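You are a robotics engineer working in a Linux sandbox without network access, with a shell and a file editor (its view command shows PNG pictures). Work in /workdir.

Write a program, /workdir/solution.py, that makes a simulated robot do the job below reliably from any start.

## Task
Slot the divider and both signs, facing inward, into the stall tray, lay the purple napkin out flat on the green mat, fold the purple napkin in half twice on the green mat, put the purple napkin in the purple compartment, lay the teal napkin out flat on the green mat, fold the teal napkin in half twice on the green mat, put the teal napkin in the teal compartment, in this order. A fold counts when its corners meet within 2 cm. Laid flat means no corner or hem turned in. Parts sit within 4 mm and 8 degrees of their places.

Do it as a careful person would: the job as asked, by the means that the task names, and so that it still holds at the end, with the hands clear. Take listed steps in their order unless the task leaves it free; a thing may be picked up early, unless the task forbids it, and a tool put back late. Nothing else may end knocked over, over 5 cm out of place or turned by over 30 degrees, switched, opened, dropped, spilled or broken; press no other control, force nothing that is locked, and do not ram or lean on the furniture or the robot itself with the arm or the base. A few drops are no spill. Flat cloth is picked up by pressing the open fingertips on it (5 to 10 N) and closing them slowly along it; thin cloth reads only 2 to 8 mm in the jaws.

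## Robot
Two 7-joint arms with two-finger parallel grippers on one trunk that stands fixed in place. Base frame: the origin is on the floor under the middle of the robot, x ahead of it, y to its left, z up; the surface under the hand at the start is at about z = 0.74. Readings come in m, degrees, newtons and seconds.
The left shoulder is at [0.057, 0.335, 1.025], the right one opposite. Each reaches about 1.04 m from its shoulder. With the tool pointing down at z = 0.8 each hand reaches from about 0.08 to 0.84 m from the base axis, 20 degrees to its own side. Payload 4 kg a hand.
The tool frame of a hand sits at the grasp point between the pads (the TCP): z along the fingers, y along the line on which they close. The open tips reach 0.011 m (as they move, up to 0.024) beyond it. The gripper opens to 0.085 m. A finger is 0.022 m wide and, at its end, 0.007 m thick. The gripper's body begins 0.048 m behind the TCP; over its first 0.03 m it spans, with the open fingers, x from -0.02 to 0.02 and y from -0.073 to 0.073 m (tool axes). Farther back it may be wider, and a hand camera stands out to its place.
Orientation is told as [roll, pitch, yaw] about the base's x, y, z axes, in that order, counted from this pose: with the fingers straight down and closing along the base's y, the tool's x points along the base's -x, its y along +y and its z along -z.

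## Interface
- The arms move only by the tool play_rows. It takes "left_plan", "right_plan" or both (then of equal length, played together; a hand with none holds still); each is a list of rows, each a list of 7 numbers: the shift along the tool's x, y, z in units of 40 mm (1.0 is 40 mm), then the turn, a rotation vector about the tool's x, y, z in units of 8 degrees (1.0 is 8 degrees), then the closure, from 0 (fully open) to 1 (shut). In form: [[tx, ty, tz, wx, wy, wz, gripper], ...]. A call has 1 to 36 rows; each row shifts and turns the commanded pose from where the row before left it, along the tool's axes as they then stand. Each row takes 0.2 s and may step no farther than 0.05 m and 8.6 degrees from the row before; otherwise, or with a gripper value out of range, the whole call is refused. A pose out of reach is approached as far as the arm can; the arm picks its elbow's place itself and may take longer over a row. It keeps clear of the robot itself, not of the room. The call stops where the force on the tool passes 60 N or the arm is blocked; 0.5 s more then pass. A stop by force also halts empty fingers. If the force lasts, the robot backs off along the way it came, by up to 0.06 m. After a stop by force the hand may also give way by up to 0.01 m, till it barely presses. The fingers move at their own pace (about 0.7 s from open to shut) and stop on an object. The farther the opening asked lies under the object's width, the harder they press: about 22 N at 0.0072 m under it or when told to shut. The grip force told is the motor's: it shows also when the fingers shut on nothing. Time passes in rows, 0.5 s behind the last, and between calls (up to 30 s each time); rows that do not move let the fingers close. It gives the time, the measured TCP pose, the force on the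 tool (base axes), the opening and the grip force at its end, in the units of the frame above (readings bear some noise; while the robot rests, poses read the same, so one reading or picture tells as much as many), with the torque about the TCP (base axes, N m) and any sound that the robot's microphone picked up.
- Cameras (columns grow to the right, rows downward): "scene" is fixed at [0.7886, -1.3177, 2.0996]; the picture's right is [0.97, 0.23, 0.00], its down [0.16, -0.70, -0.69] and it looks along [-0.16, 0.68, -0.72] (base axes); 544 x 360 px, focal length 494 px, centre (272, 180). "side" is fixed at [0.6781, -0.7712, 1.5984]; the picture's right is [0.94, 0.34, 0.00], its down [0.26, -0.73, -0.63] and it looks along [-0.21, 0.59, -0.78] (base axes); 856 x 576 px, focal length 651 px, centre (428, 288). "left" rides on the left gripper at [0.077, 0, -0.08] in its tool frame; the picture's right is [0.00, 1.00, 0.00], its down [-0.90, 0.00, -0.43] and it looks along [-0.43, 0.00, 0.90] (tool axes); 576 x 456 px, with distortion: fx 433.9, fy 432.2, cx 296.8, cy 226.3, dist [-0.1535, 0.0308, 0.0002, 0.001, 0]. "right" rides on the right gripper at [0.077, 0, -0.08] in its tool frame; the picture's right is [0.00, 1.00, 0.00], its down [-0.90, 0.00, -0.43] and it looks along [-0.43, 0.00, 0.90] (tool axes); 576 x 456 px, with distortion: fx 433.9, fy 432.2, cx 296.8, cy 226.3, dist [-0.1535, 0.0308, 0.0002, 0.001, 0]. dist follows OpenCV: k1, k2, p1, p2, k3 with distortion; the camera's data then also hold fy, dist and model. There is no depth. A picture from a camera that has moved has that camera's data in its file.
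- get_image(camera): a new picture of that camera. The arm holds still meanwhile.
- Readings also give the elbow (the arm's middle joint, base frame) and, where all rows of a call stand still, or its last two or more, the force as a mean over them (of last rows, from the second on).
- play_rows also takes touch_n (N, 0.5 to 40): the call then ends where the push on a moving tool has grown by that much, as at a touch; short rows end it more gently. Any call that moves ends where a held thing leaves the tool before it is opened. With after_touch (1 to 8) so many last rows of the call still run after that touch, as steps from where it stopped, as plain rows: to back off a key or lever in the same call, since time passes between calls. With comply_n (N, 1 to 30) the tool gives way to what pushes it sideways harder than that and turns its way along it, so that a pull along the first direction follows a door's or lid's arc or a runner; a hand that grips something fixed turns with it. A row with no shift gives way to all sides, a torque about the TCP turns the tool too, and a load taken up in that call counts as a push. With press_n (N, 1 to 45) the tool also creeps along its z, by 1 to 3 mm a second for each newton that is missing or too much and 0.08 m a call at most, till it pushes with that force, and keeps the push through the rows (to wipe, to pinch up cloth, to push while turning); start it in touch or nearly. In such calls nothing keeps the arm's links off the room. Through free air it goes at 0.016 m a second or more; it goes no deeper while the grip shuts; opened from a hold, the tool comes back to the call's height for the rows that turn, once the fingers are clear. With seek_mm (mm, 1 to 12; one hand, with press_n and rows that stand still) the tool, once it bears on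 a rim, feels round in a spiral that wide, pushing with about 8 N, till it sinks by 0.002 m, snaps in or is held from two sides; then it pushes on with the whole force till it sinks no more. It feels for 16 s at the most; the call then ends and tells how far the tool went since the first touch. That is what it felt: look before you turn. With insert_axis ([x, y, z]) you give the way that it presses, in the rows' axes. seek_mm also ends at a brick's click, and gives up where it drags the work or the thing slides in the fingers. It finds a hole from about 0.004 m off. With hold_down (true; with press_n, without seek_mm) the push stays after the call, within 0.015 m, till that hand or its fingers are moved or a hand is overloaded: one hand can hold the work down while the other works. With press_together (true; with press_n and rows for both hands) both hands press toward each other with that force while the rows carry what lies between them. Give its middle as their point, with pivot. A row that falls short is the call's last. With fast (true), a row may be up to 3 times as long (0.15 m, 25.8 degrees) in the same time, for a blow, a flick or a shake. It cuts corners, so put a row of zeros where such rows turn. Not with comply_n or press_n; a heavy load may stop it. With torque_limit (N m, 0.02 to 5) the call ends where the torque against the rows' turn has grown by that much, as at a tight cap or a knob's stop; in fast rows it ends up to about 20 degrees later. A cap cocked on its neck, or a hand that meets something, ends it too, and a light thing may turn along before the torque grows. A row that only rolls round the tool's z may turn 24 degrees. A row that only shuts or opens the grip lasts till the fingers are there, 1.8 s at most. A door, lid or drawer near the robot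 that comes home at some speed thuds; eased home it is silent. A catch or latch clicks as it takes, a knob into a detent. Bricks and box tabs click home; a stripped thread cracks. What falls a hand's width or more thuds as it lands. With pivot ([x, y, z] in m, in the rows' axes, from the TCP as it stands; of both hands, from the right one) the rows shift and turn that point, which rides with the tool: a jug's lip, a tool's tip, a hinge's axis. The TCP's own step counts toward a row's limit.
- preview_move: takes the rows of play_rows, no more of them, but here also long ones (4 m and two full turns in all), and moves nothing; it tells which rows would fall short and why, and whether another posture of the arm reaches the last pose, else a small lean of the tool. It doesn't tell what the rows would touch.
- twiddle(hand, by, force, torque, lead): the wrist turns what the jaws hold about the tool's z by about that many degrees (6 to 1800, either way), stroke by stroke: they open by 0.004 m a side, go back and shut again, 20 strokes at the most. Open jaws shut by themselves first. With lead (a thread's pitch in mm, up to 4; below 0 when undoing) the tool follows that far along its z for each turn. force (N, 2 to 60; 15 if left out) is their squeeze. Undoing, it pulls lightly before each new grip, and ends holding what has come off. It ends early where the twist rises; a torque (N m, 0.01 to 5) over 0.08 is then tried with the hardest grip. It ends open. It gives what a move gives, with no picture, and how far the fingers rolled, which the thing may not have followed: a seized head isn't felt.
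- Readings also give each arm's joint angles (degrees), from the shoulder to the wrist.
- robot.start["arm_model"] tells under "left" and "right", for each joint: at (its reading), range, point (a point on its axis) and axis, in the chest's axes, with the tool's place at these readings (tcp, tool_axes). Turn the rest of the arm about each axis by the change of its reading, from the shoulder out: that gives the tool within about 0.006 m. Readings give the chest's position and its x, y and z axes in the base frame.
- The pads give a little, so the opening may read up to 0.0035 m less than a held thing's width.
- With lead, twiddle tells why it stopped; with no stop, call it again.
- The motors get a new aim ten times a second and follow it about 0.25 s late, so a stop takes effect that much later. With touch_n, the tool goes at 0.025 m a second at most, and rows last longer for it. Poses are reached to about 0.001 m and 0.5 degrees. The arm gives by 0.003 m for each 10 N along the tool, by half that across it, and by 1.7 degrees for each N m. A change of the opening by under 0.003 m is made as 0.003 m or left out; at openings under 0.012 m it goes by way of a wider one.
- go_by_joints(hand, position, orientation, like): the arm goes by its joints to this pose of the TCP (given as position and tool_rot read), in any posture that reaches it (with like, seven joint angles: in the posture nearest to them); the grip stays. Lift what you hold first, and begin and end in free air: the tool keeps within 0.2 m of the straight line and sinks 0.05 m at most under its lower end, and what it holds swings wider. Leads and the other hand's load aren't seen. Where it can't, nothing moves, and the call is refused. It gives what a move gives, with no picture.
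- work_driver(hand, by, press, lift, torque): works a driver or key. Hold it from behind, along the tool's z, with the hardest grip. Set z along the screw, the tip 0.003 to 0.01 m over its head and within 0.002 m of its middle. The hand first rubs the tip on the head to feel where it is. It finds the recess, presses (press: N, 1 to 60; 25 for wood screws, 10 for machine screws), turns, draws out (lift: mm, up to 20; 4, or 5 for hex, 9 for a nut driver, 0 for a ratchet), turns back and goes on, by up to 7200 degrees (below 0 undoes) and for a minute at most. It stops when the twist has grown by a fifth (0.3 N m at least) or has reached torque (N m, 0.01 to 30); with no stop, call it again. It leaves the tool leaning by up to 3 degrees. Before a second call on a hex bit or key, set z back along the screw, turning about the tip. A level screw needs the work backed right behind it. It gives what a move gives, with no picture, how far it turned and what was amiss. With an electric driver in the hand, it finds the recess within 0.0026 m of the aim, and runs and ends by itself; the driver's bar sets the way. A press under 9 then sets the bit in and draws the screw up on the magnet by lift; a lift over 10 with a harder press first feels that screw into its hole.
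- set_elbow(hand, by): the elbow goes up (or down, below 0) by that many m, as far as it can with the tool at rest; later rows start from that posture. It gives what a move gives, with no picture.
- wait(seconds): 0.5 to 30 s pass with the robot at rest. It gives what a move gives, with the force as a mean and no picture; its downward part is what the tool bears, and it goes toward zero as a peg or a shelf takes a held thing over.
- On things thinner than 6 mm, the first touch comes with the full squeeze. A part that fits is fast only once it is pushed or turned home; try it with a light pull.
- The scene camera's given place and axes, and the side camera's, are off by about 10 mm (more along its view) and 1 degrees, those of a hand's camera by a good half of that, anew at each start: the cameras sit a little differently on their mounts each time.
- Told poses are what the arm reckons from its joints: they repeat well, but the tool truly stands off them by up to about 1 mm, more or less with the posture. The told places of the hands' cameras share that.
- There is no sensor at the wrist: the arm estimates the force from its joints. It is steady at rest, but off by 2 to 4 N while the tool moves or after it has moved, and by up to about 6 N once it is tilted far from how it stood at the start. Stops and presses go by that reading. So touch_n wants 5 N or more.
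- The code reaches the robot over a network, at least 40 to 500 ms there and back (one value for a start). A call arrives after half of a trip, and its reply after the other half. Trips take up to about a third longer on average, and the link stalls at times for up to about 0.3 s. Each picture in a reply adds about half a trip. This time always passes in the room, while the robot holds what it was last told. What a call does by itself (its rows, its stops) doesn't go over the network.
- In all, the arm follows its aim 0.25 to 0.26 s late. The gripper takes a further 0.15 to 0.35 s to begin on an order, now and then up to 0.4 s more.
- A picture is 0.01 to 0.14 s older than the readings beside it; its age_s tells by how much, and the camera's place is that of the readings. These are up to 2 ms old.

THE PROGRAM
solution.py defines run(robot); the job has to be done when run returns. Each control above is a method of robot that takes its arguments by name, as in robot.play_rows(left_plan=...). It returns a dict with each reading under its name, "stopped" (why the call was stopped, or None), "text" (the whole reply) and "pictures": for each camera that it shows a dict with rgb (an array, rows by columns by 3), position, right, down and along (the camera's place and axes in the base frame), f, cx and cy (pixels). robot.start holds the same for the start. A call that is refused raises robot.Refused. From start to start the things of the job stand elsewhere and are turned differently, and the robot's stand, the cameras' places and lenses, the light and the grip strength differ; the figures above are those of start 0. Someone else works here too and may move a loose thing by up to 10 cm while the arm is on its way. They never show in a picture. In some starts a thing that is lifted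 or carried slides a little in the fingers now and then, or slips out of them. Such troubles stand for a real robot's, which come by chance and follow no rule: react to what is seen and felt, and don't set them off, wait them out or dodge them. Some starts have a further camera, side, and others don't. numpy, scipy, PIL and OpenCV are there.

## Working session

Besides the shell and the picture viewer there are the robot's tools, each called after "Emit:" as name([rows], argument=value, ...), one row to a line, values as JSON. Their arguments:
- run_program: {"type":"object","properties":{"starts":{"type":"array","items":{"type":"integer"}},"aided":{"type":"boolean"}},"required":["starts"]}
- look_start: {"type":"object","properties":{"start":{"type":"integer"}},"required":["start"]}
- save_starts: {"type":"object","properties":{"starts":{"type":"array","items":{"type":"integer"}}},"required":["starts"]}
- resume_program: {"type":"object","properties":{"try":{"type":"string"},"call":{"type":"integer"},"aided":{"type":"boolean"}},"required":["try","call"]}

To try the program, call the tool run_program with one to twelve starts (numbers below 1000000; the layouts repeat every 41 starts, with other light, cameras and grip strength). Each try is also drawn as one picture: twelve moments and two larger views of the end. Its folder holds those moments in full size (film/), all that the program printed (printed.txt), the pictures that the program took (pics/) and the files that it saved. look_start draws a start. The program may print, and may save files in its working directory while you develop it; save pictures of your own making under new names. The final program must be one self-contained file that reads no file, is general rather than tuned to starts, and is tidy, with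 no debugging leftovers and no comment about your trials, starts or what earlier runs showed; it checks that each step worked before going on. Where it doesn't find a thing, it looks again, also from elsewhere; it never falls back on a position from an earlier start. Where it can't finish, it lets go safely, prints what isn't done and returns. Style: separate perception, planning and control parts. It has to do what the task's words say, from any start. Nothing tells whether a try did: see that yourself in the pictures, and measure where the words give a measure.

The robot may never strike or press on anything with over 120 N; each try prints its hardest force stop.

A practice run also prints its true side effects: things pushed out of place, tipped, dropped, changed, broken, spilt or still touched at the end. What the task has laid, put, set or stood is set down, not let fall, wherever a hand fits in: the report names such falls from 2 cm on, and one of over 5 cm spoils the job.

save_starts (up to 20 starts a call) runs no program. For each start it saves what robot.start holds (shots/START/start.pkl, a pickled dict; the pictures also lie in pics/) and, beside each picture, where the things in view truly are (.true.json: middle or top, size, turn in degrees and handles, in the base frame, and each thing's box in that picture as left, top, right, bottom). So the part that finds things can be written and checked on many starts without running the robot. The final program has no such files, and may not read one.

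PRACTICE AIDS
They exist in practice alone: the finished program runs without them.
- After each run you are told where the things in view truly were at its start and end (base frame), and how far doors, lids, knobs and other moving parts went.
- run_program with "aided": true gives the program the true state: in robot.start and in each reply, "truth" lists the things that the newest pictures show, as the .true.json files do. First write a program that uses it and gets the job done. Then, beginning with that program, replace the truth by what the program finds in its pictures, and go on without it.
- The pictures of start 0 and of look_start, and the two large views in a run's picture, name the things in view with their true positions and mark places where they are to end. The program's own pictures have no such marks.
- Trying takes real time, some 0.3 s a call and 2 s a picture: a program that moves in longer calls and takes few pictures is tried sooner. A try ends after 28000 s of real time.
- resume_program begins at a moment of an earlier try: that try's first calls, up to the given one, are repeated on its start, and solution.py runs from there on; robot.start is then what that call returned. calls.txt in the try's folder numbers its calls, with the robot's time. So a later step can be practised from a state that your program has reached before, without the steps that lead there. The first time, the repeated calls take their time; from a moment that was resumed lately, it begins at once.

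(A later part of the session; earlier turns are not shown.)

Emit:
resume_program(try="045_start56", call=86, aided=true)

```text
start 56: the program ran to its end; ended at 178 s after 1 calls; force stops 0; side effects: wn purple napkin is still touched; picture: runs/047_start56/film.png
truly, at the start (base frame, m): plywood divider middle [0.663, -0.05, 0.767], turned -104.0 degrees; stall sign middle [0.631, 0.007, 0.776], turned -104.0 degrees; stall sign middle [0.609, -0.087, 0.776], turned -104.0 degrees; purple napkin middle [0.37, 0.34, 0.74], its own corners [[0.23, 0.48, 0.74], [0.23, 0.2, 0.74], [0.51, 0.2, 0.74], [0.51, 0.48, 0.74]], 100% lying open; green mat top [0.4, 0.015, 0.74], turned -90.0 degrees; purple compartment top [0.331, -0.32, 0.745], turned -90.0 degrees; teal napkin middle [0.67, 0.34, 0.74], its own corners [[0.53, 0.48, 0.74], [0.53, 0.2, 0.74], [0.81, 0.2, 0.74], [0.81, 0.48, 0.74]], 100% lying open; teal compartment top [0.522, -0.32, 0.745], turned -90.0 degrees; sign block middle [0.641, -0.045, 0.75], turned -104.0 degrees; stall tray middle [0.435, -0.32, 0.757], turned -90.0 degrees
truly, at the end (base frame, m): plywood divider middle [0.663, -0.05, 0.767], turned -104.0 degrees; stall sign middle [0.631, 0.007, 0.776], turned -104.0 degrees; stall sign middle [0.609, -0.087, 0.776], turned -104.0 degrees; purple napkin middle [0.434, -0.014, 0.746], its own corners [[0.362, 0.041, 0.742], [0.378, 0.044, 0.74], [0.369, 0.046, 0.741], [0.37, 0.048, 0.741]], 20% lying open; green mat top [0.4, 0.015, 0.74], turned -90.0 degrees; purple compartment top [0.331, -0.32, 0.745], turned -90.0 degrees; teal napkin middle [0.67, 0.34, 0.74], its own corners [[0.53, 0.48, 0.74], [0.53, 0.2, 0.74], [0.81, 0.2, 0.74], [0.81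, 0.48, 0.74]], 100% lying open; teal compartment top [0.522, -0.32, 0.745], turned -90.0 degrees; sign block middle [0.641, -0.045, 0.75], turned -104.0 degrees; stall tray middle [0.435, -0.32, 0.757], turned -90.0 degrees
```

Emit:
resume_program(try="045_start62", call=86, aided=true)

```text
start 62: the program ran to its end; ended at 184 s after 1 calls; force stops 0; side effects: wn purple napkin is still touched; picture: runs/048_start62/film.png
truly, at the start (base frame, m): plywood divider middle [0.712, -0.062, 0.767], turned -90.0 degrees; stall sign middle [0.668, -0.014, 0.776], turned -90.0 degrees; stall sign middle [0.668, -0.11, 0.776], turned -90.0 degrees; purple napkin middle [0.42, 0.34, 0.74], its own corners [[0.28, 0.48, 0.74], [0.28, 0.2, 0.74], [0.56, 0.2, 0.74], [0.56, 0.48, 0.74]], 100% lying open; green mat top [0.45, 0.015, 0.74], turned -90.0 degrees; purple compartment top [0.38, -0.32, 0.745], turned -90.0 degrees; teal napkin middle [0.72, 0.34, 0.74], its own corners [[0.58, 0.48, 0.74], [0.58, 0.2, 0.74], [0.86, 0.2, 0.74], [0.86, 0.48, 0.74]], 100% lying open; teal compartment top [0.571, -0.32, 0.745], turned -90.0 degrees; stall tray middle [0.485, -0.32, 0.757], turned -90.0 degrees
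truly, at the end (base frame, m): plywood divider middle [0.712, -0.062, 0.767], turned -90.0 degrees; stall sign middle [0.668, -0.014, 0.776], turned -90.0 degrees; stall sign middle [0.668, -0.11, 0.776], turned -90.0 degrees; purple napkin middle [0.485, -0.01, 0.745], its own corners [[0.417, 0.046, 0.741], [0.418, 0.044, 0.74], [0.419, 0.05, 0.74], [0.423, 0.05, 0.741]], 20% lying open; green mat top [0.45, 0.015, 0.74], turned -90.0 degrees; purple compartment top [0.38, -0.32, 0.745], turned -90.0 degrees; teal napkin middle [0.72, 0.34, 0.74], its own corners [[0.58, 0.48, 0.74], [0.58, 0.2, 0.74], [0.86, 0.2, 0.74], [0.86, 0.48, 0.74]], 100% lying open; teal compartment top [0.571, -0.32, 0.745], turned -90.0 degrees; sign block middle [0.69, -0.062, 0.75], turned -90.0 degrees; stall tray middle [0.485, -0.32, 0.757], turned -90.0 degrees
```

```bash
cd /workdir; cat runs/04[67]*/log.txt | cut -c1-200
```

```text
[178] Traceback (most recent call last):
  File "solution.py", line 2178, in run
    b,s=resumed(robot); a=b.arms; a.openings['right']=0.0; pic(s,'pinched')
                                                           ~~~^^^^^^^^^^^^^
  File "solution.py", line 2175, in pic
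    def pic(s,what): s.cameras.picture('right'); log('  snap',what,D.pic[:3],corners(s.colour),s.arms.width('right'))
                     ~~~~~~~~~~~~~~~~~^^^^^^^^^
  File "solution.py", line 1478, in picture
    reply[f"{name}_position"] if name in HANDS else None)
    ~~~~~^^^^^^^^^^^^^^^^^^^^
KeyError: 'right_position'
```

```bash
cd /workdir; wc -l src/*.py; cat src/a_head.py src/b_see.py
```

```text
   147 src/a_head.py
   657 src/b_see.py
   492 src/c_plan.py
   185 src/d_control.py
   544 src/e_job.py
   110 src/z_dev.py
  2135 total
"""Fit out the stall tray, fold both napkins on the mat and put each in its compartment.

The file has four parts: perception (pictures to places), planning (places to tool
paths), control (tool paths to robot calls) and the job, which chains and checks them.
Lengths are in metres and angles in degrees, in the base frame unless said otherwise.
"""
from contextlib import suppress
from dataclasses import dataclass, replace
from functools import partial
from itertools import chain, product

import cv2
import numpy as np
from scipy.ndimage import gaussian_filter1d
from scipy.optimize import least_squares
from scipy.spatial.transform import Rotation

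# ======================================================================================
# Shapes of the things and of the robot
# ======================================================================================

TABLE = 0.74
MAT_SIZE = (0.36, 0.44)
MAT_GRID = 0.05
NAPKIN = 0.28

# The tray's own x runs from the purple end to the sign rail.
TRAY_SIZE = (0.406, 0.196)
TRAY_INSIDE = (-0.197, 0.179, 0.092)
TRAY_FLOOR = 0.745
TRAY_RIM = 0.774
FELT_SIZE = (0.1766, 0.168)
FELT_X = {"purple": -0.1062, "teal": 0.0888}
COMPARTMENT_X = {"purple": -0.104, "teal": 0.086}

# The block in which the parts stand at first; its own x runs from the signs to the divider.
BLOCK_SIZE = (0.076, 0.2)
BLOCK_TOP = 0.76


@dataclass(frozen=True)
class Part:
    """An upright board, with its thickness along x, its length along y and its height along z.

    `flank` is half of its outline, as (y, z) from the foot up; places are those of its foot's middle.
    """
    name: str
    size: tuple
    flank: tuple
    stand: tuple
    seat: tuple

    @property
    def corners(self):
        return np.array([[x, y, z] for x in (-0.5, 0.5) for y in (-0.5, 0.5) for z in (0, 1)]) * self.size

    @property
    def middle(self):
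        return np.array([0.0, 0.0, self.size[2] / 2])

    @property
    def outline(self):
        """The corners of its face, counted from its middle."""
        flank = np.array([(0.0, y, z) for y, z in self.flank])
        return np.r_[flank, flank[::-1] * [1, -1, 1]] - self.middle

    def face_points(self, spacing):
        """Points spread evenly over its face, counted from its middle."""
        ys, zs = ((np.arange(count) + 0.5) * side / count - side / 2
                  for side in self.size[1:] for count in [round(side / spacing)])
        outline = self.outline[:, 1:].astype(np.float32)
        return np.array([(0.0, y, z) for y in ys for z in zs if cv2.pointPolygonTest(outline, (y, z), False) > 0])

    def skin(self):
        """Points on its face and its rim, each with an area along its normal, in parts of the face's area."""
        spacing = np.sqrt(self.size[1] * self.size[2] / 200)
        face = self.face_points(spacing)
        points, areas = list(face), [X / len(face)] * len(face)
        for start, side in zip(self.outline, np.roll(self.outline, -1, axis=0) - self.outline):
            count = int(np.linalg.norm(side) / spacing) + 1
            points += [start + side * (i + 0.5) / count for i in range(count)]
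            areas += [np.cross(X, side / count) * self.size[0] / 2 / (len(face) * spacing ** 2)] * count
        return np.array(points), np.array(areas)


DIVIDER = Part("divider", (0.004, 0.183, 0.044), ((0.0915, 0.0), (0.0915, 0.044)),
               (0.022, 0.0, 0.745), (-0.009, 0.0, TRAY_FLOOR))
SIGN_FLANK = ((0.015, 0.0), (0.015, 0.014), (0.036, 0.014), (0.036, 0.05), (0.026, 0.06))
SIGNS = tuple(Part(name, (0.002, 0.072, 0.06), SIGN_FLANK, (-0.022, y, 0.746), (0.194, y, 0.76))
              for name, y in (("first sign", -0.048), ("second sign", 0.048)))
PARTS = (DIVIDER, *SIGNS)

HANDS = ("left", "right")
SIDE = {"left": 1, "right": -1}
FINGERS_DOWN = np.diag([-1.0, 1.0, -1.0])
FULL_OPENING = 0.085
FINGER_WIDTH = 0.022
FINGER_THICKNESS = 0.007
CAMERA_PLACE = np.array([0.077, 0.0, -0.08])
CAMERA_AXES = Rotation.from_euler("zy", (90.0, -25.5), degrees=True).as_matrix()

X, Y, Z = np.eye(3)


class Trouble(Exception):
    """A step did not work."""


def unit(vector):
    return vector / np.linalg.norm(vector)


def turn_about_z(degrees):
    return Rotation.from_euler("z", degrees, degrees=True).as_matrix()


def tip_reach(opening):
    """How far the fingertips reach beyond the TCP at this opening."""
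    return 0.024 - 0.0125 * (opening / FULL_OPENING) ** 3


@dataclass(frozen=True)
class Place:
    """Where a thing lies on the table and how it is turned."""
    x: float
    y: float
    yaw: float = 0.0

    @property
    def axes(self):
        return turn_about_z(self.yaw)

    def at(self, x=0.0, y=0.0, z=TABLE):
        return self.to_base(np.array([x, y, z]))

    def to_base(self, points):
        return points @ self.axes.T + [self.x, self.y, 0.0]

    def to_own(self, points):
        return (points - np.array([self.x, self.y, 0.0])) @ self.axes

    def shifted(self, x=0.0, y=0.0):
        return Place(*self.at(x, y)[:2], self.yaw)

    def distance(self, other):
        return float(np.hypot(self.x - other.x, self.y - other.y))


# ======================================================================================
# Perception
# ======================================================================================

# Weights on log(R, G, B) that tell a surface from what lies around it.
GREENER = np.array([-1.0, 1.0, 0.0])
REDDER = np.array([1.0, 0.0, 0.0])
BLUER = np.array([-1.0, 0.0, 1.0])
MORE_PURPLE = np.array([0.0, -1.0, 1.0])
LESS_GREEN = np.array([1.0, -2.0, 1.0])
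BRIGHTER = np.ones(3) / 3
DARK_LEVEL = 15.0


class Picture:
    """One picture with the camera's projection, corrected by the camera's true seat on its mount.

    A hand's camera is placed from that hand's `tcp`, so that what it sees agrees with how the hand is steered.
    """

    def __init__(self, data, mount=np.zeros(6), cast=np.zeros(3), tcp=None):
        self.rgb = np.asarray(data["rgb"], np.float32)
        self.log = (np.log(self.rgb + DARK_LEVEL) - cast).astype(np.float32)
        self.told_axes = np.array([data["right"], data["down"], data["along"]], float).T
        self.told_place = np.array(data["position"] if tcp is None else tcp + self.told_axes @ (CAMERA_PLACE @ CAMERA_AXES))
        self.focal = np.array([data["f"], data.get("fy", data["f"])], float)
        self.centre = np.array([data["cx"], data["cy"]], float)
        self.distortion = np.array(data.get("dist", np.zeros(5)), float)
        self.clear = np.ones(self.rgb.shape[:2], np.uint8)
        self.set_mount(mount)
        if tcp is not None:
            self._hide_fingers()

    def set_mount(self, mount):
        self.place = self.told_place + self.told_axes @ mount[:3]
        self.axes = self.told_axes @ Rotation.from_rotvec(mount[3:]).as_matrix()

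    def _hide_fingers(self):
        """Leave out the dark shapes that reach in from the lower border of a hand's picture."""
        value = cv2.GaussianBlur(self.rgb, (0, 0), 1.5).max(axis=2)
        half = len(value) // 2
        dark = (value < 0.42 * np.median(value[:half])).astype(np.uint8)
        dark[:half] = 0
        dark = cv2.morphologyEx(dark, cv2.MORPH_OPEN, np.ones((7, 7), np.uint8))
        _, labels = cv2.connectedComponents(dark)
        fingers = np.isin(labels, labels[-1][labels[-1] > 0]).astype(np.uint8)
        self.clear = 1 - cv2.dilate(fingers, np.ones((45, 71), np.uint8))

    def hide(self, points, margin=15):
        """Leave out what a body with these corners covers."""
        hull = cv2.convexHull(self.project(points).astype(np.int32))
        cv2.fillConvexPoly(self.clear, hull, 0)
        cv2.polylines(self.clear, [hull], True, 0, 2 * margin)

    def from_tool(self, points):
        """Base-frame places of points that are given in the tool frame of this camera's hand."""
        return (points - CAMERA_PLACE) @ CAMERA_AXES @ self.told_axes.T + self.told_place

    def project(self, points):
        seen = (points - self.place) @ self.axes
        depth = np.maximum(seen[..., 2], 1e-3)
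        x, y = seen[..., 0] / depth, seen[..., 1] / depth
        r2 = np.minimum(x * x + y * y, 1.5)
        k1, k2, p1, p2, k3 = self.distortion
        gain = 1 + r2 * (k1 + r2 * (k2 + r2 * k3))
        bent = np.stack([x * gain + 2 * p1 * x * y + p2 * (r2 + 2 * x * x),
                         y * gain + p1 * (r2 + 2 * y * y) + 2 * p2 * x * y], axis=-1)
        return bent * self.focal + self.centre

    def read(self, pixels, with_fingers=False):
        """Log colours at a grid of pixels, and where they are to be trusted."""
        u, v = pixels[..., 0].astype(np.float32), pixels[..., 1].astype(np.float32)
        clear = np.ones_like(self.clear) if with_fingers else self.clear
        seen = cv2.remap(clear[:-1, :-1], u - 0.5, v - 0.5, cv2.INTER_NEAREST) > 0
        return cv2.remap(self.log, u, v, cv2.INTER_LINEAR, borderMode=cv2.BORDER_REPLICATE), seen


class TopView:
    """A picture redrawn as a map of a level plane: rows run along the place's x, columns along its y."""

    def __init__(self, picture, place, size, cell, z=TABLE):
        self.place, self.cell = place, cell
        self.xs, self.ys = (np.arange(-round(s / 2 / cell), round(s / 2 / cell) + 1) * cell for s in size)
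        x, y = np.meshgrid(self.xs, self.ys, indexing="ij")
        self.points = place.to_base(np.stack([x, y, np.full_like(x, z)], axis=-1))
        self.log, self.seen = picture.read(picture.project(self.points))

    def tints(self):
        """Green over red, blue over green, and brightness."""
        log = cv2.GaussianBlur(self.log, (0, 0), 1.0)
        return log @ GREENER, log @ MORE_PURPLE, log @ BRIGHTER

    def best_match(self, patches, yaws, rim=0.02):
        """Best place and its score (up to 1) for rectangles, each given as (mask, x offset, size)."""
        reach = max(abs(offset) + np.hypot(*size) / 2 for _, offset, size in patches) + 2 * rim
        steps = np.arange(-int(reach / self.cell), int(reach / self.cell) + 1) * self.cell
        grid = np.stack(np.meshgrid(steps, steps, indexing="ij"), axis=-1)
        best = (-np.inf, None)
        for yaw in yaws:
            own = grid @ turn_about_z(yaw)[:2, :2]
            score = 0
            for mask, offset, size in patches:
                beyond = np.max(np.abs(own - [offset, 0]) - np.array(size) / 2, axis=-1)
                inside = np.clip(0.5 - beyond / self.cell, 0, 1)
                around = (beyond < rim) * (1 - inside)
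                kernel = (inside / inside.sum() - 0.5 * around / around.sum()).astype(np.float32)
                field = np.where(self.seen, mask, 0.4).astype(np.float32)
                score = score + cv2.filter2D(field, -1, kernel, borderType=cv2.BORDER_CONSTANT) / len(patches)
            i, j = np.unravel_index(np.argmax(score), score.shape)
            if score[i, j] > best[0]:
                best = (float(score[i, j]), Place(*self.points[i, j, :2], self.place.yaw + yaw))
        return best[1], best[0]


@dataclass
class Marks:
    """Points on the edges or drawn lines of a thing, in its own frame."""
    points: np.ndarray
    along: np.ndarray
    outward: np.ndarray
    weights: np.ndarray

    @staticmethod
    def line(start, end, outward, weights, spacing=0.008):
        start, end = np.array(start, float), np.array(end, float)
        length = np.linalg.norm(end - start)
        points = np.linspace(start, end, int(length / spacing) + 2)
        return Marks(points, *(np.tile(v, (len(points), 1)) for v in ((end - start) / length, outward, weights)))

    @staticmethod
    def outline(size, z, weights, x=0.0, margin=0.008, spacing=0.008):
        sides = []
        for outward, along, depth, length in ((X, Y, *size), (-X, Y, *size), (Y, X, *size[::-1]), (-Y, X, *size[::-1])):
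            middle, half = np.array([x, 0, z]) + outward * depth / 2, along * (length / 2 - margin)
            sides.append(Marks.line(middle - half, middle + half, outward, weights, spacing))
        return Marks.join(sides)

    @staticmethod
    def join(parts):
        return Marks(*(np.concatenate([getattr(p, name) for p in parts])
                       for name in ("points", "along", "outward", "weights")))

    def only(self, keep):
        return Marks(self.points[keep], self.along[keep], self.outward[keep], self.weights[keep])


@dataclass
class Sighting:
    """Where marks were found in a picture, and the direction across them there."""
    picture: Picture
    marks: Marks
    pixels: np.ndarray
    across: np.ndarray
    scale: np.ndarray

    def misfit(self, to_base):
        """Pixels by which the marks, so placed, lie outside of where they were found."""
        return np.sum((self.picture.project(to_base(self.marks.points)) - self.pixels) * self.across, axis=1)


def sight(picture, marks, to_base, reach, least=0.2, drawn=False, smear=3, with_fingers=False):
    """Search across each mark for the strongest colour step, or for a bright drawn line."""
    pixels = picture.project(to_base(marks.points))
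    along = picture.project(to_base(marks.points + 0.001 * marks.along)) - pixels
    along /= np.linalg.norm(along, axis=1, keepdims=True) + 1e-9
    across = along[:, ::-1] * [1, -1]
    scale = np.sum((picture.project(to_base(marks.points + 0.001 * marks.outward)) - pixels) * across, axis=1) / 0.001
    across, scale = across * np.sign(scale)[:, None], np.abs(scale)
    height, width = picture.clear.shape
    keep = np.all((pixels > -40) & (pixels < [width + 40, height + 40]), axis=1) & (scale > 100)
    marks, pixels, along, across, scale = marks.only(keep), pixels[keep], along[keep], across[keep], scale[keep]
    if not keep.any():
        return Sighting(picture, marks, pixels, across, scale)

    flank = 8
    steps = np.arange(-int(2 * reach * scale.max()) - flank - 2, int(2 * reach * scale.max()) + flank + 3) * 0.5
    line = pixels[:, None] + steps[None, :, None] * across[:, None]
    profile, seen = 0, True
    for shift in range(-smear, smear + 1):
        log, clear = picture.read(line + shift * along[:, None], with_fingers)
        profile, seen = profile + np.einsum("ijk,ik->ij", log, marks.weights) / (2 * smear + 1), seen & clear
    seen = cv2.erode(seen.astype(np.uint8), np.ones((1, 2 * flank + 1), np.uint8), borderValue=0) > 0
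    seen &= np.abs(steps) <= reach * scale[:, None] + 0.5
    response = -gaussian_filter1d(profile, 2.0, axis=1, order=2 if drawn else 1, mode="nearest")
    peak = np.clip(np.argmax(np.where(seen, response, -np.inf), axis=1), flank, len(steps) - flank - 1)
    rows = np.arange(len(peak))
    before, top, after = (response[rows, peak + k] for k in (-1, 0, 1))
    inner, outer = profile[rows, peak - flank + 2], profile[rows, peak + flank - 2]
    contrast = profile[rows, peak] - np.maximum(inner, outer) if drawn else inner - outer
< truncated lines 346-517 >
...ture), guess, (0.007, 0.004, 0.002))
    return block if support >= 15 else None


# ---- The divider and the signs -------------------------------------------------------

FLOWER_HEIGHT = 0.045


def sign_offset(picture, place, foot):
    """How far along and above this foot point a sign stands, by the flower on its -x face; None if none shows."""
    y, z = np.meshgrid(np.arange(-0.03, 0.03, 0.0005), np.arange(-0.025, 0.035, 0.0005))
    face = np.stack([np.full_like(y, -0.001), y, z + FLOWER_HEIGHT], axis=-1) + foot
    log, seen = picture.read(picture.project(place.to_base(face)))
    flower = seen & (cv2.GaussianBlur(log @ MORE_PURPLE, (0, 0), 1.5) > 0.2)
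    if not 400 < flower.sum() < 2000:
        return None
    return np.array([y[flower].mean(), z[flower].mean()])


def divider_rise(picture, tray):
    """How high the divider's ends stand over their places, by how much purple felt it hides from the teal side."""
    x, top, rises = DIVIDER.seat[0] - DIVIDER.size[0] / 2, DIVIDER.seat[2] + DIVIDER.size[2], []
    for side in (-1, 1):
        marks = Marks.line([x, side * 0.02, top], [x, side * 0.065, top], Z, -MORE_PURPLE, 0.003)
        edge = sight(picture, marks, tray.to_base, 0.05, 0.3)
        if len(edge.scale) < 5:
            return None
        rises.append(-np.median(edge.misfit(tray.to_base) / edge.scale))
    beside = TopView(picture, tray.shifted(x + 0.025), (0.01, 0.1), 0.002, TRAY_FLOOR)
    return np.array(rises) if np.median(beside.tints()[0]) > DYED_TINT["teal"] else None


def end_offset(picture, part, place, side):
    """How far along y from this place a part stands on the mat, by where its end on that side shows."""
    eye = place.to_own(picture.place)
    corner = max(part.outline + part.middle + TABLE * Z, key=lambda c: side * (c - eye)[1] / (eye - c)[2])
    marks = Marks.line(corner - 0.0003 * X, corner + 0.0003 * X, side * Y, -GREENER, 0.0002)
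    edge = sight(picture, marks, place.to_base, 0.015, 0.12, smear=1)
    return -side * float(np.median(edge.misfit(place.to_base) / edge.scale)) if len(edge.scale) else 0.0


def is_seated(picture, part, tray):
    offset = divider_rise(picture, tray) if part is DIVIDER else sign_offset(picture, tray, part.seat)
    return offset is not None and np.abs(offset).max() < 0.006


# ---- A part that has fallen ----------------------------------------------------------

LAID_FLAT = np.array([-Z, Y, X])


@dataclass(frozen=True)
class Board:
    """A part's middle and axes, however it has come to lie."""
    middle: np.ndarray
    axes: np.ndarray


class Change:
    """What speaks for a pale thing having come into a line of sight, from two pictures taken at the same place.

    Where the earlier picture is hidden, the block's top is taken to have been bare.
    """

    def __init__(self, before, after, around, block):
        old, self.view = (TopView(picture, around, (0.6, 0.7), 0.001, BLOCK_TOP) for picture in (before, after))
        self.eye, compared = after.place, old.seen & self.view.seen
        gain = cv2.GaussianBlur(self.view.log - old.log, (0, 0), 1.0)
        gain -= np.median(gain[compared], axis=0)
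        on_block = np.all(np.abs(block.to_own(old.points)[..., :2]) < np.array(BLOCK_SIZE) / 2 - 0.002, axis=-1)
        bare = on_block & self.view.seen & ~compared
        if (on_block & compared).any():
            gain[bare] = self.view.log[bare] - np.median(self.view.log[on_block & compared] - gain[on_block & compared], axis=0)
        gain = np.maximum(gain.max(axis=2), gain @ BLUER - 0.05).astype(np.float32)
        paler = np.clip(2.5 * gain / np.maximum(cv2.dilate(gain, disc(3)), 0.17) - 1, 0, 1)
        green, blue, _ = self.view.tints()
        dyed = (green > 0.1) | (blue > 0.1) | brown_mask(self.view)
        dyed = cv2.morphologyEx(dyed.astype(np.uint8), cv2.MORPH_OPEN, disc(4)) > 0
        evidence = np.where(dyed, -1.0 * self.view.seen, (1.5 * paler - 0.5) * (compared | bare))
        self.evidence = cv2.GaussianBlur(evidence.astype(np.float32), (0, 0), 1.5)

    def support(self, middles, axes, skin):
        """For boards at these places: the evidence summed over each one's silhouette, in parts of its face's area."""
        points, areas = (own @ axes.transpose(0, 2, 1) for own in skin)
        rays = middles[:, None] - self.eye + points
        stretch = (BLOCK_TOP - self.eye[2]) / rays[..., 2:]
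        cells = (self.view.place.to_own(self.eye + rays * stretch)[..., :2] - [self.view.xs[0], self.view.ys[0]]) / self.view.cell
        evidence = cv2.remap(self.evidence, cells[..., ::-1].astype(np.float32), None, cv2.INTER_LINEAR)
        covered = np.abs(np.einsum("ijk,ijk->ij", rays, areas) / rays[..., 2]) * stretch[..., 0] ** 2
        return np.sum(evidence * covered, axis=1)


def find_fallen(changes, part, count=600):
    """The board whose silhouettes best match what has changed, by a search that narrows step by step; None if none does."""
    rng, skin = np.random.default_rng(0), part.skin()

    def rate(middles, turns):
        axes = turns.as_matrix()
        sunk = np.maximum(TABLE - middles[:, 2] - (axes[:, 2] @ part.outline.T).min(axis=1), 0)
        return np.mean([change.support(middles, axes, skin) for change in changes], axis=0) - 30 * sunk

    heat = cv2.GaussianBlur(sum(np.maximum(change.evidence, 0) ** 2 for change in changes), (0, 0), 12).ravel() ** 3.0 + 1e-9
    middles = changes[0].view.points.reshape(-1, 3)[rng.choice(len(heat), count, p=heat / heat.sum())]
    middles[:, 2] += rng.uniform(-0.015, 0.03, count)
    flat = Rotation.from_rotvec(rng.normal(0, 0.5, (count, 3))) * Rotation.from_euler(
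        "yz", np.c_[np.full(count, np.pi / 2), rng.uniform(0, 2 * np.pi, count)])
    upright = Rotation.from_rotvec(rng.normal(0, 0.1, (count, 3)))
    turns = Rotation.concatenate([flat[::2], upright[::2]])
    scores = rate(middles, turns)
    for step, size in enumerate(np.geomspace(1, 0.03, 200)):
        scale = size * rng.uniform(0, 1, (count, 2)) ** 2
        new_middles = middles + rng.normal(0, 0.02, (count, 3)) * scale[:, :1]
        new_turns = Rotation.from_rotvec(rng.normal(0, 0.6, (count, 3)) * scale[:, 1:]) * turns
        pooled = np.r_[scores, rate(new_middles, new_turns)]
        keep = np.arange(count) + count * (pooled[count:] > scores)
        if step % 20 == 19:
            keep = np.resize(keep[np.argsort(-pooled[keep])[:count // 2]], count)
        middles, turns, scores = np.r_[middles, new_middles][keep], Rotation.concatenate([turns, new_turns])[keep], pooled[keep]
    best = np.argmax(scores)
    return Board(middles[best] - part.size[0] / 2 * Z, turns[best].as_matrix()) if scores[best] > 0.018 else None


def flat_marks(part):
    """The outline of a part that lies on the mat with its upper edge toward +x."""
    corners, lines = part.outline @ LAID_FLAT + (TABLE + part.size[0] / 2) * Z, []
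    for start, end in zip(corners, np.roll(corners, -1, axis=0)):
        along = unit(end - start)
        lines.append(Marks.line(start + 0.003 * along, end - 0.003 * along, np.cross(Z, along), REDDER, 0.002))
    return Marks.join(lines)


def part_on_mat(picture, part, mat):
    """The place of a part that lies flat on the mat, and whether a print shows on it; None if it is not there."""
    view = TopView(picture, mat, MAT_SIZE, 0.002)
    red = view.log @ REDDER
    pale = red > np.median(red[view.seen]) + 0.45
    steps = [(pale, (low + high - part.size[2]) / 2, (high - low, 2 * y))
             for (y, low), (_, high) in zip(part.flank[::2], part.flank[1::2])]
    rough, score = view.best_match(steps, range(0, 360, 4), rim=0.008)
    place, support = fit_place(picture, lambda _: flat_marks(part), rough, (0.006, 0.003, 0.002), 0.3)
    face = place.to_base(part.face_points(0.002) @ LAID_FLAT + TABLE * Z)
    printed = np.mean(picture.read(picture.project(face)[None])[0] @ MORE_PURPLE > 0.15) > 0.02
    return (place, printed) if score > 0.5 and support >= 20 else None


# ---- The napkins ---------------------------------------------------------------------

OPEN_CORNER = (Y - X) / np.sqrt(2)
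BORDER_INSET = 0.018
CORNER_COVER = 0.44
DYED_TINT = {"purple": 0.16, "teal": 0.33}
CLOTH_WEIGHTS = {"purple": MORE_PURPLE + 0.3 * BRIGHTER, "teal": BLUER + 0.5 * BRIGHTER}


def cloth_mask(view, colour, tray):
    """Where this napkin lies outside the tray, its print included."""
    green, blue, _ = view.tints()
    if colour == "purple":
        mask = (blue > 0.08) & (green < 0.05)
    else:
        mask = (green > 0.12) & (blue + 0.3 * green > MAT_TINT[1] + 0.3 * MAT_TINT[0] + 0.075)
    in_tray = np.all(np.abs(tray.to_own(view.points)[..., :2]) < np.array(TRAY_SIZE) / 2 + 0.01, axis=-1)
    return mask & ~in_tray & view.seen


def find_napkin(picture, colour, tray, around, span):
    view = TopView(picture, around, span, 0.004)
    napkin, score = view.best_match([(cloth_mask(view, colour, tray), 0.0, (NAPKIN, NAPKIN))], np.arange(-44, 45, 2), 0.015)
    return napkin if score > 0.5 else None


def hem_marks(colour):
    return Marks.outline((NAPKIN, NAPKIN), TABLE, CLOTH_WEIGHTS[colour], spacing=0.005)


def fit_napkin(picture, guess, colour):
    napkin, support = fit_place(picture, lambda _: hem_marks(colour), guess, (0.008, 0.005, 0.004), 0.2)
    return napkin if support >= 15 else None


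def lies_flat(picture, colour, napkin):
    """Whether the hems show along the outline of the whole square."""
    return share_seen(picture, hem_marks(colour), napkin, 0.008) > 0.8


def midline_point(picture, colour, napkin, y):
    """The point halfway between the two hems, at this y of a flat napkin."""
    middle = 0.0
    for side in (-1, 1):
        marks = Marks.line([side * NAPKIN / 2, y - 0.03, TABLE], [side * NAPKIN / 2, y + 0.015, TABLE], side * X,
                           CLOTH_WEIGHTS[colour], 0.003)
        hem = sight(picture, marks, napkin.to_base, 0.007, 0.2)
        if len(hem.scale) >= 5:
            middle -= side * np.median(hem.misfit(napkin.to_base) / hem.scale) / 2
    return napkin.at(middle, y)


def disc(radius):
    return (np.hypot(*np.mgrid[-radius:radius + 1, -radius:radius + 1]) < radius + 0.3).astype(np.uint8)


def largest_patch(mask):
    _, labels, stats, _ = cv2.connectedComponentsWithStats(mask.astype(np.uint8), connectivity=4)
    return labels == 1 + np.argmax(np.r_[stats[1:, cv2.CC_STAT_AREA], 0])


class Packet:
    """The outline of a folded napkin, measured in the frame of `place`."""

    def __init__(self, view, mask):
        mask = cv2.morphologyEx(mask.astype(np.uint8), cv2.MORPH_OPEN, np.ones((5, 5), np.uint8))
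        outlines, _ = cv2.findContours(mask, cv2.RETR_EXTERNAL, cv2.CHAIN_APPROX_NONE)
        if not outlines:
            raise Trouble("the napkin is not to be seen")
        self.mask = cv2.drawContours(np.zeros_like(mask), [max(outlines, key=cv2.contourArea)], 0, 1, -1) > 0
        self.view, self.place = view, view.place
        self.area = self.mask.sum() * view.cell ** 2
        self.whole = bool(view.seen[cv2.dilate(self.mask.astype(np.uint8), np.ones((5, 5), np.uint8)) > 0].all())
        self.middle = view.points[self.mask].mean(axis=0)

    @property
    def extent(self):
        return np.ptp(np.percentile(self.place.to_own(self.view.points[self.mask])[:, :2], (2, 98), axis=0), axis=0) / 0.96

    def span_x(self, y, half=0.012):
        """Near and far end of the cloth along the line at this y."""
        return self._span(self.mask.T, self.view.ys, self.view.xs, y, half)

    def span_y(self, x, half=0.012):
        return self._span(self.mask, self.view.xs, self.view.ys, x, half)

    def corners(self):
        """The loose corners that show: the top layer's, by its printed border, and those that stick out below it."""
        mask, grid = self.mask.astype(np.uint8), self.place.to_own(self.view.points)
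        outward = grid @ OPEN_CORNER

        def tip(region):
            return grid[region][np.argsort(outward[region])[-3:]].mean(axis=0)

        corners = [tip(self.mask)]
        bright = self.view.log @ BRIGHTER
        border = cv2.morphologyEx(bright.astype(np.float32), cv2.MORPH_BLACKHAT, np.ones((7, 7), np.uint8)) > 0.1
        inner = largest_patch(cv2.erode(mask, disc(3)) & ~cv2.dilate(border.astype(np.uint8), disc(1)))
        if inner.any() and (corners[0] - tip(inner)) @ OPEN_CORNER > 0.01:
            corners.append(tip(inner) + BORDER_INSET * OPEN_CORNER)

        cover = cv2.filter2D(cv2.GaussianBlur(mask.astype(np.float32), (0, 0), 1.0), -1, disc(6) / disc(6).sum())
        rim = self.mask & (cv2.erode(mask, disc(1)) == 0) & (outward > outward[self.mask].max() - 0.02)
        cover[~rim] = 1.0
        corners += list(grid[(cover < CORNER_COVER) & (cover == cv2.erode(cover, disc(3)))])
        return np.array(corners)

    def corner_spread(self):
        corners = self.corners()
        return float(np.linalg.norm(corners[:, None] - corners, axis=2).max())

    def _span(self, mask, lines, steps, at, half):
        rows = mask[(np.abs(lines - at) <= half) & mask.any(axis=1)]
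        if not len(rows):
            raise Trouble("the napkin is not where its outline should be")
        return (float(np.median(steps[rows.argmax(axis=1)])) - self.view.cell / 2,
                float(np.median(steps[::-1][rows[:, ::-1].argmax(axis=1)])) + self.view.cell / 2)


def packet_on_mat(picture, colour, tray, around):
    """A folded napkin, in a frame at its middle whose y runs along its long hems."""
    def outline(place):
        view = TopView(picture, place, (0.36, 0.44), 0.001, TABLE + 0.001)
        return Packet(view, cloth_mask(view, colour, tray))

    packet = outline(around)
    packet = outline(Place(*packet.middle[:2], around.yaw))
    base = 0.32 * np.ptp(packet.span_y(0.0))
    slope = (packet.span_x(-base)[0] - packet.span_x(base)[0]) / (2 * base)
    return outline(Place(*packet.middle[:2], around.yaw + np.degrees(np.arctan(slope))))


def packet_unmoved(picture, colour, tray, packet):
    view = TopView(picture, packet.place, (0.36, 0.44), 0.001, TABLE + 0.001)
    before = packet.mask & view.seen
    return np.sum(cloth_mask(view, colour, tray) & before) >= 0.8 * before.sum()


def packet_in_tray(picture, colour, tray):
    """A folded napkin on felt of its own hue, from which it differs by being paler."""
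    view = TopView(picture, tray.shifted(COMPARTMENT_X[colour]), (0.184, 0.184), 0.001, TRAY_FLOOR + 0.002)
    green, blue, bright = view.tints()
    tint = blue if colour == "purple" else green
    dyed = cv2.erode((view.seen & (tint > DYED_TINT[colour])).astype(np.uint8), np.ones((5, 5), np.uint8)) > 0
    if dyed.sum() < 0.3 * dyed.size:
        raise Trouble(f"the {colour} compartment is not to be seen")
    paleness = bright - 3 * tint
    level = np.mean(np.percentile(paleness[dyed], (12, 75)))
    pale = cv2.morphologyEx((dyed & (paleness > level)).astype(np.uint8), cv2.MORPH_OPEN, np.ones((2, 2), np.uint8))
    return Packet(view, cv2.morphologyEx(pale, cv2.MORPH_CLOSE, disc(4)))
```

```bash
cd /workdir; sed -n 196,372p src/b_see.py
```

```text
def share_seen(picture, marks, place, reach):
    """The share of a thing's edges in view that show within reach of this place."""
    around = marks.points + marks.outward * np.array([-1, 1])[:, None, None] * (reach + 0.004)
    in_view = picture.read(picture.project(place.to_base(around)))[1].all(axis=0)
    return (len(sight(picture, marks.only(in_view), place.to_base, reach).scale) + 1) / (in_view.sum() + 1)


def still_there(picture, marks, place):
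    return share_seen(picture, marks, place, 0.004) >= 0.4


def fit_place(picture, marks_at, guess, reaches, least=0.2):
    """Refine a place from edges. Gives it with the number of marks that bear it out both in x and in y."""
    place = guess
    for reach in reaches:
        marks = marks_at(place)
        found = sight(picture, marks, place.to_base, reach, least)
        start = np.array([place.x, place.y, place.yaw])

        def misfit(v):
            return np.r_[found.misfit(Place(*v).to_base), (v - start) * [30, 30, 0.05]]

        fit = least_squares(misfit, start, loss="cauchy", f_scale=max(0.7, 250 * reach), x_scale=[0.001, 0.001, 0.5])
        place = Place(*fit.x)
    agree = np.abs(found.marks.outward[np.abs(fit.fun[:-3]) < 0.001 * found.scale]).sum(axis=0)
    return place, int(min(agree[:2]))


# ---- The mat, and the hand cameras' calibration on it --------------------------------

MAT_TINT = (0.34, -0.16)
MAT_EDGES = Marks.outline(MAT_SIZE, TABLE, BLUER)
MAT_LINES = Marks.join(
    [Marks.line([i * MAT_GRID, -0.175, TABLE], [i * MAT_GRID, 0.175, TABLE], X, BRIGHTER, 0.051) for i in range(-3, 4)]
    + [Marks.line([-0.125, j * MAT_GRID, TABLE], [0.125, j * MAT_GRID, TABLE], Y, BRIGHTER, 0.051) for j in range(-4, 5)])


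def mat_mask(view, blue_cast):
    green, blue = (tint - blue_cast for tint in view.tints()[:2])
    return (green > 0.14) & (green < 0.55) & (blue < -0.02) & (blue < 0.1 - 0.4 * green)


def find_mat(picture, around, span):
    """Needs no knowledge of the camera's colour cast: it takes the cast under which the mat shows best."""
    view = TopView(picture, around, span, 0.005)
    mat, score = max((view.best_match([(mat_mask(view, cast), 0.0, MAT_SIZE)], np.arange(-20, 21, 2))
                      for cast in (0.0, -0.07, 0.07, 0.14)), key=lambda match: match[1])
    return mat if score > 0.4 else None


def colour_cast(picture, mat):
    """What has to come off this camera's log colours for the mat to show its usual tint."""
    view = TopView(picture, mat, (0.24, 0.24), 0.004)
    green, blue, _ = view.tints()
    shown = view.seen & (green > 0.12)
    if shown.mean() < 0.1:
        return np.zeros(3)
    return np.array([MAT_TINT[0] - np.median(green[shown]), 0.0, np.median(blue[shown]) - MAT_TINT[1]])


def finger_marks(opening):
    """The outline of both open fingertips, in the tool frame."""
    tip, edge, lines = 0.0105, 0.0096, []
    for side in (-1, 1):
        pad = side * opening / 2
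        lines += [Marks.line([edge, pad + side * 0.0025, tip], [edge, pad + side * 0.0045, tip], Z, -BRIGHTER, 0.0002),
                  Marks.line([-0.006, pad, tip], [0.006, pad, tip], -side * Y, -BRIGHTER, 0.002),
                  Marks.line([-edge, pad, tip - 0.02], [-edge, pad, tip - 0.005], -side * Y, -BRIGHTER, 0.002)]
    return Marks.join(lines)


def calibrate(turned, close, mat, opening):
    """A hand camera's seat on its mount, and the mat's place.

    `turned` are pictures of the mat between which only the wrist has turned; `close` shows
    the open fingers in front of the mat.
    """
    def mat_to_base(v):
        lean = Rotation.from_rotvec([v[9], v[10], 0]).as_matrix()
        return lambda points: Place(*v[6:9]).to_base((points - TABLE * Z) @ lean.T + TABLE * Z)

    prior = np.r_[np.zeros(6), mat.x, mat.y, mat.yaw, np.zeros(2)]
    doubt = np.array([0.01] * 3 + [0.02] * 3 + [1, 1, 100] + [0.001, 0.001])
    values = prior
    for reach in (0.045, 0.02, 0.008, 0.004, 0.003, 0.002):
        on_mat = [sight(p, MAT_EDGES, mat_to_base(values), reach, 0.35) for p in turned]
        on_tool = []
        if reach < 0.005:
            on_mat += [sight(p, MAT_LINES, mat_to_base(values), reach, 0.025, drawn=True, smear=20) for p in turned]
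        if reach < 0.01:
            on_tool = [sight(close, finger_marks(opening), close.from_tool, 0.004, 0.2, with_fingers=True)]

        def misfit(v):
            for picture in turned + [close]:
                picture.set_mount(v[:6])
            return np.concatenate([s.misfit(mat_to_base(v)) for s in on_mat]
                                  + [s.misfit(close.from_tool) for s in on_tool] + [(v - prior) / doubt])

        values = least_squares(misfit, values, loss="cauchy", f_scale=max(0.6, 150 * reach),
                               x_scale=np.minimum(doubt, [0.01] * 8 + [1] * 3)).x
    agree = np.abs(misfit(values)) < 1.0
    fingers_agree = np.abs(on_tool[0].misfit(close.from_tool)) < 1.5
    if agree.sum() < max(250, 0.7 * len(agree)) or fingers_agree.sum() < 30:
        return None
    return values[:6], Place(*values[6:9])


# ---- The tray and the block ----------------------------------------------------------

FELT_WEIGHTS = {"purple": MORE_PURPLE, "teal": BLUER}


def find_tray(picture, around, span):
    view = TopView(picture, around, span, 0.005, TRAY_FLOOR)
    green, blue, _ = view.tints()
    masks = {"purple": (blue > 0.12) & (green < 0), "teal": (green > 0.4) & (green + blue > 0.36)}
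    tray, score = view.best_match([(masks[c], FELT_X[c], FELT_SIZE) for c in masks], np.arange(-30, 31, 3), rim=0.012)
    return tray if score > 0.4 else None


def felt_marks(picture, tray, divided):
    """The felts' outlines as this camera sees them: where a wall hides an edge, that wall's upper edge."""
    eye, parts = tray.to_own(picture.place), []
    near, far, side = TRAY_INSIDE
    for colour, x in FELT_X.items():
        marks = Marks.outline(FELT_SIZE, TRAY_FLOOR, FELT_WEIGHTS[colour], x, margin=0.012, spacing=0.005)
        walls = [(-X, -near, TRAY_RIM), (X, far, TRAY_RIM), (Y, side, TRAY_RIM), (-Y, side, TRAY_RIM)]
        if divided:
            inward = X * np.sign(DIVIDER.seat[0] - x)
            walls.append((inward, inward @ DIVIDER.seat - DIVIDER.size[0] / 2, DIVIDER.seat[2] + DIVIDER.size[2]))
        keep = np.ones(len(marks.points), bool)
        for outward, distance, top in walls:
            crossing = marks.points + (eye - marks.points) * ((top - marks.points[:, 2:]) / (eye[2] - marks.points[:, 2:]))
            hidden = crossing @ outward - distance
            behind = (hidden > 0) & (marks.outward @ outward > 0.5)
            marks.points[behind] = (crossing - hidden[:, None] * outward)[behind]
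            keep &= (hidden < -0.003) | (marks.outward @ outward > 0.5)
        parts.append(marks.only(keep))
    return Marks.join(parts)


def fit_tray(picture, guess, divided):
    tray, support = fit_place(picture, partial(felt_marks, picture, divided=divided), guess, (0.009, 0.004, 0.002), 0.35)
    return tray if support >= 12 else None


def brown_mask(view):
    green, blue, _ = view.tints()
    return (green < -0.08) & (blue < -0.02) & (blue - green > -0.03)


def find_block(picture, around, span):
    view = TopView(picture, around, span, 0.003, BLOCK_TOP)
    block, score = view.best_match([(brown_mask(view), 0.0, BLOCK_SIZE)], np.arange(-45, 46, 3), rim=0.015)
    return block if score > 0.5 else None


def block_marks(picture, block):
    """The block's outline against the table: its foot on the sides that face the camera, else its top."""
    marks = Marks.outline(BLOCK_SIZE, BLOCK_TOP, LESS_GREEN * 2.5, margin=0.004, spacing=0.003)
    facing = np.sum((block.to_own(picture.place) - marks.points) * marks.outward, axis=1) > 0
    marks.points[facing, 2] = TABLE
    return marks


def fit_block(picture, guess):
    block, support = fit_place(picture, partial(block_marks, picture), guess, (0.007, 0.004, 0.002))
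    return block if support >= 15 else None


# ---- The divider and the signs -------------------------------------------------------

FLOWER_HEIGHT = 0.045


def sign_offset(picture, place, foot):
    """How far along and above this foot point a sign stands, by the flower on its -x face; None if none shows."""
```

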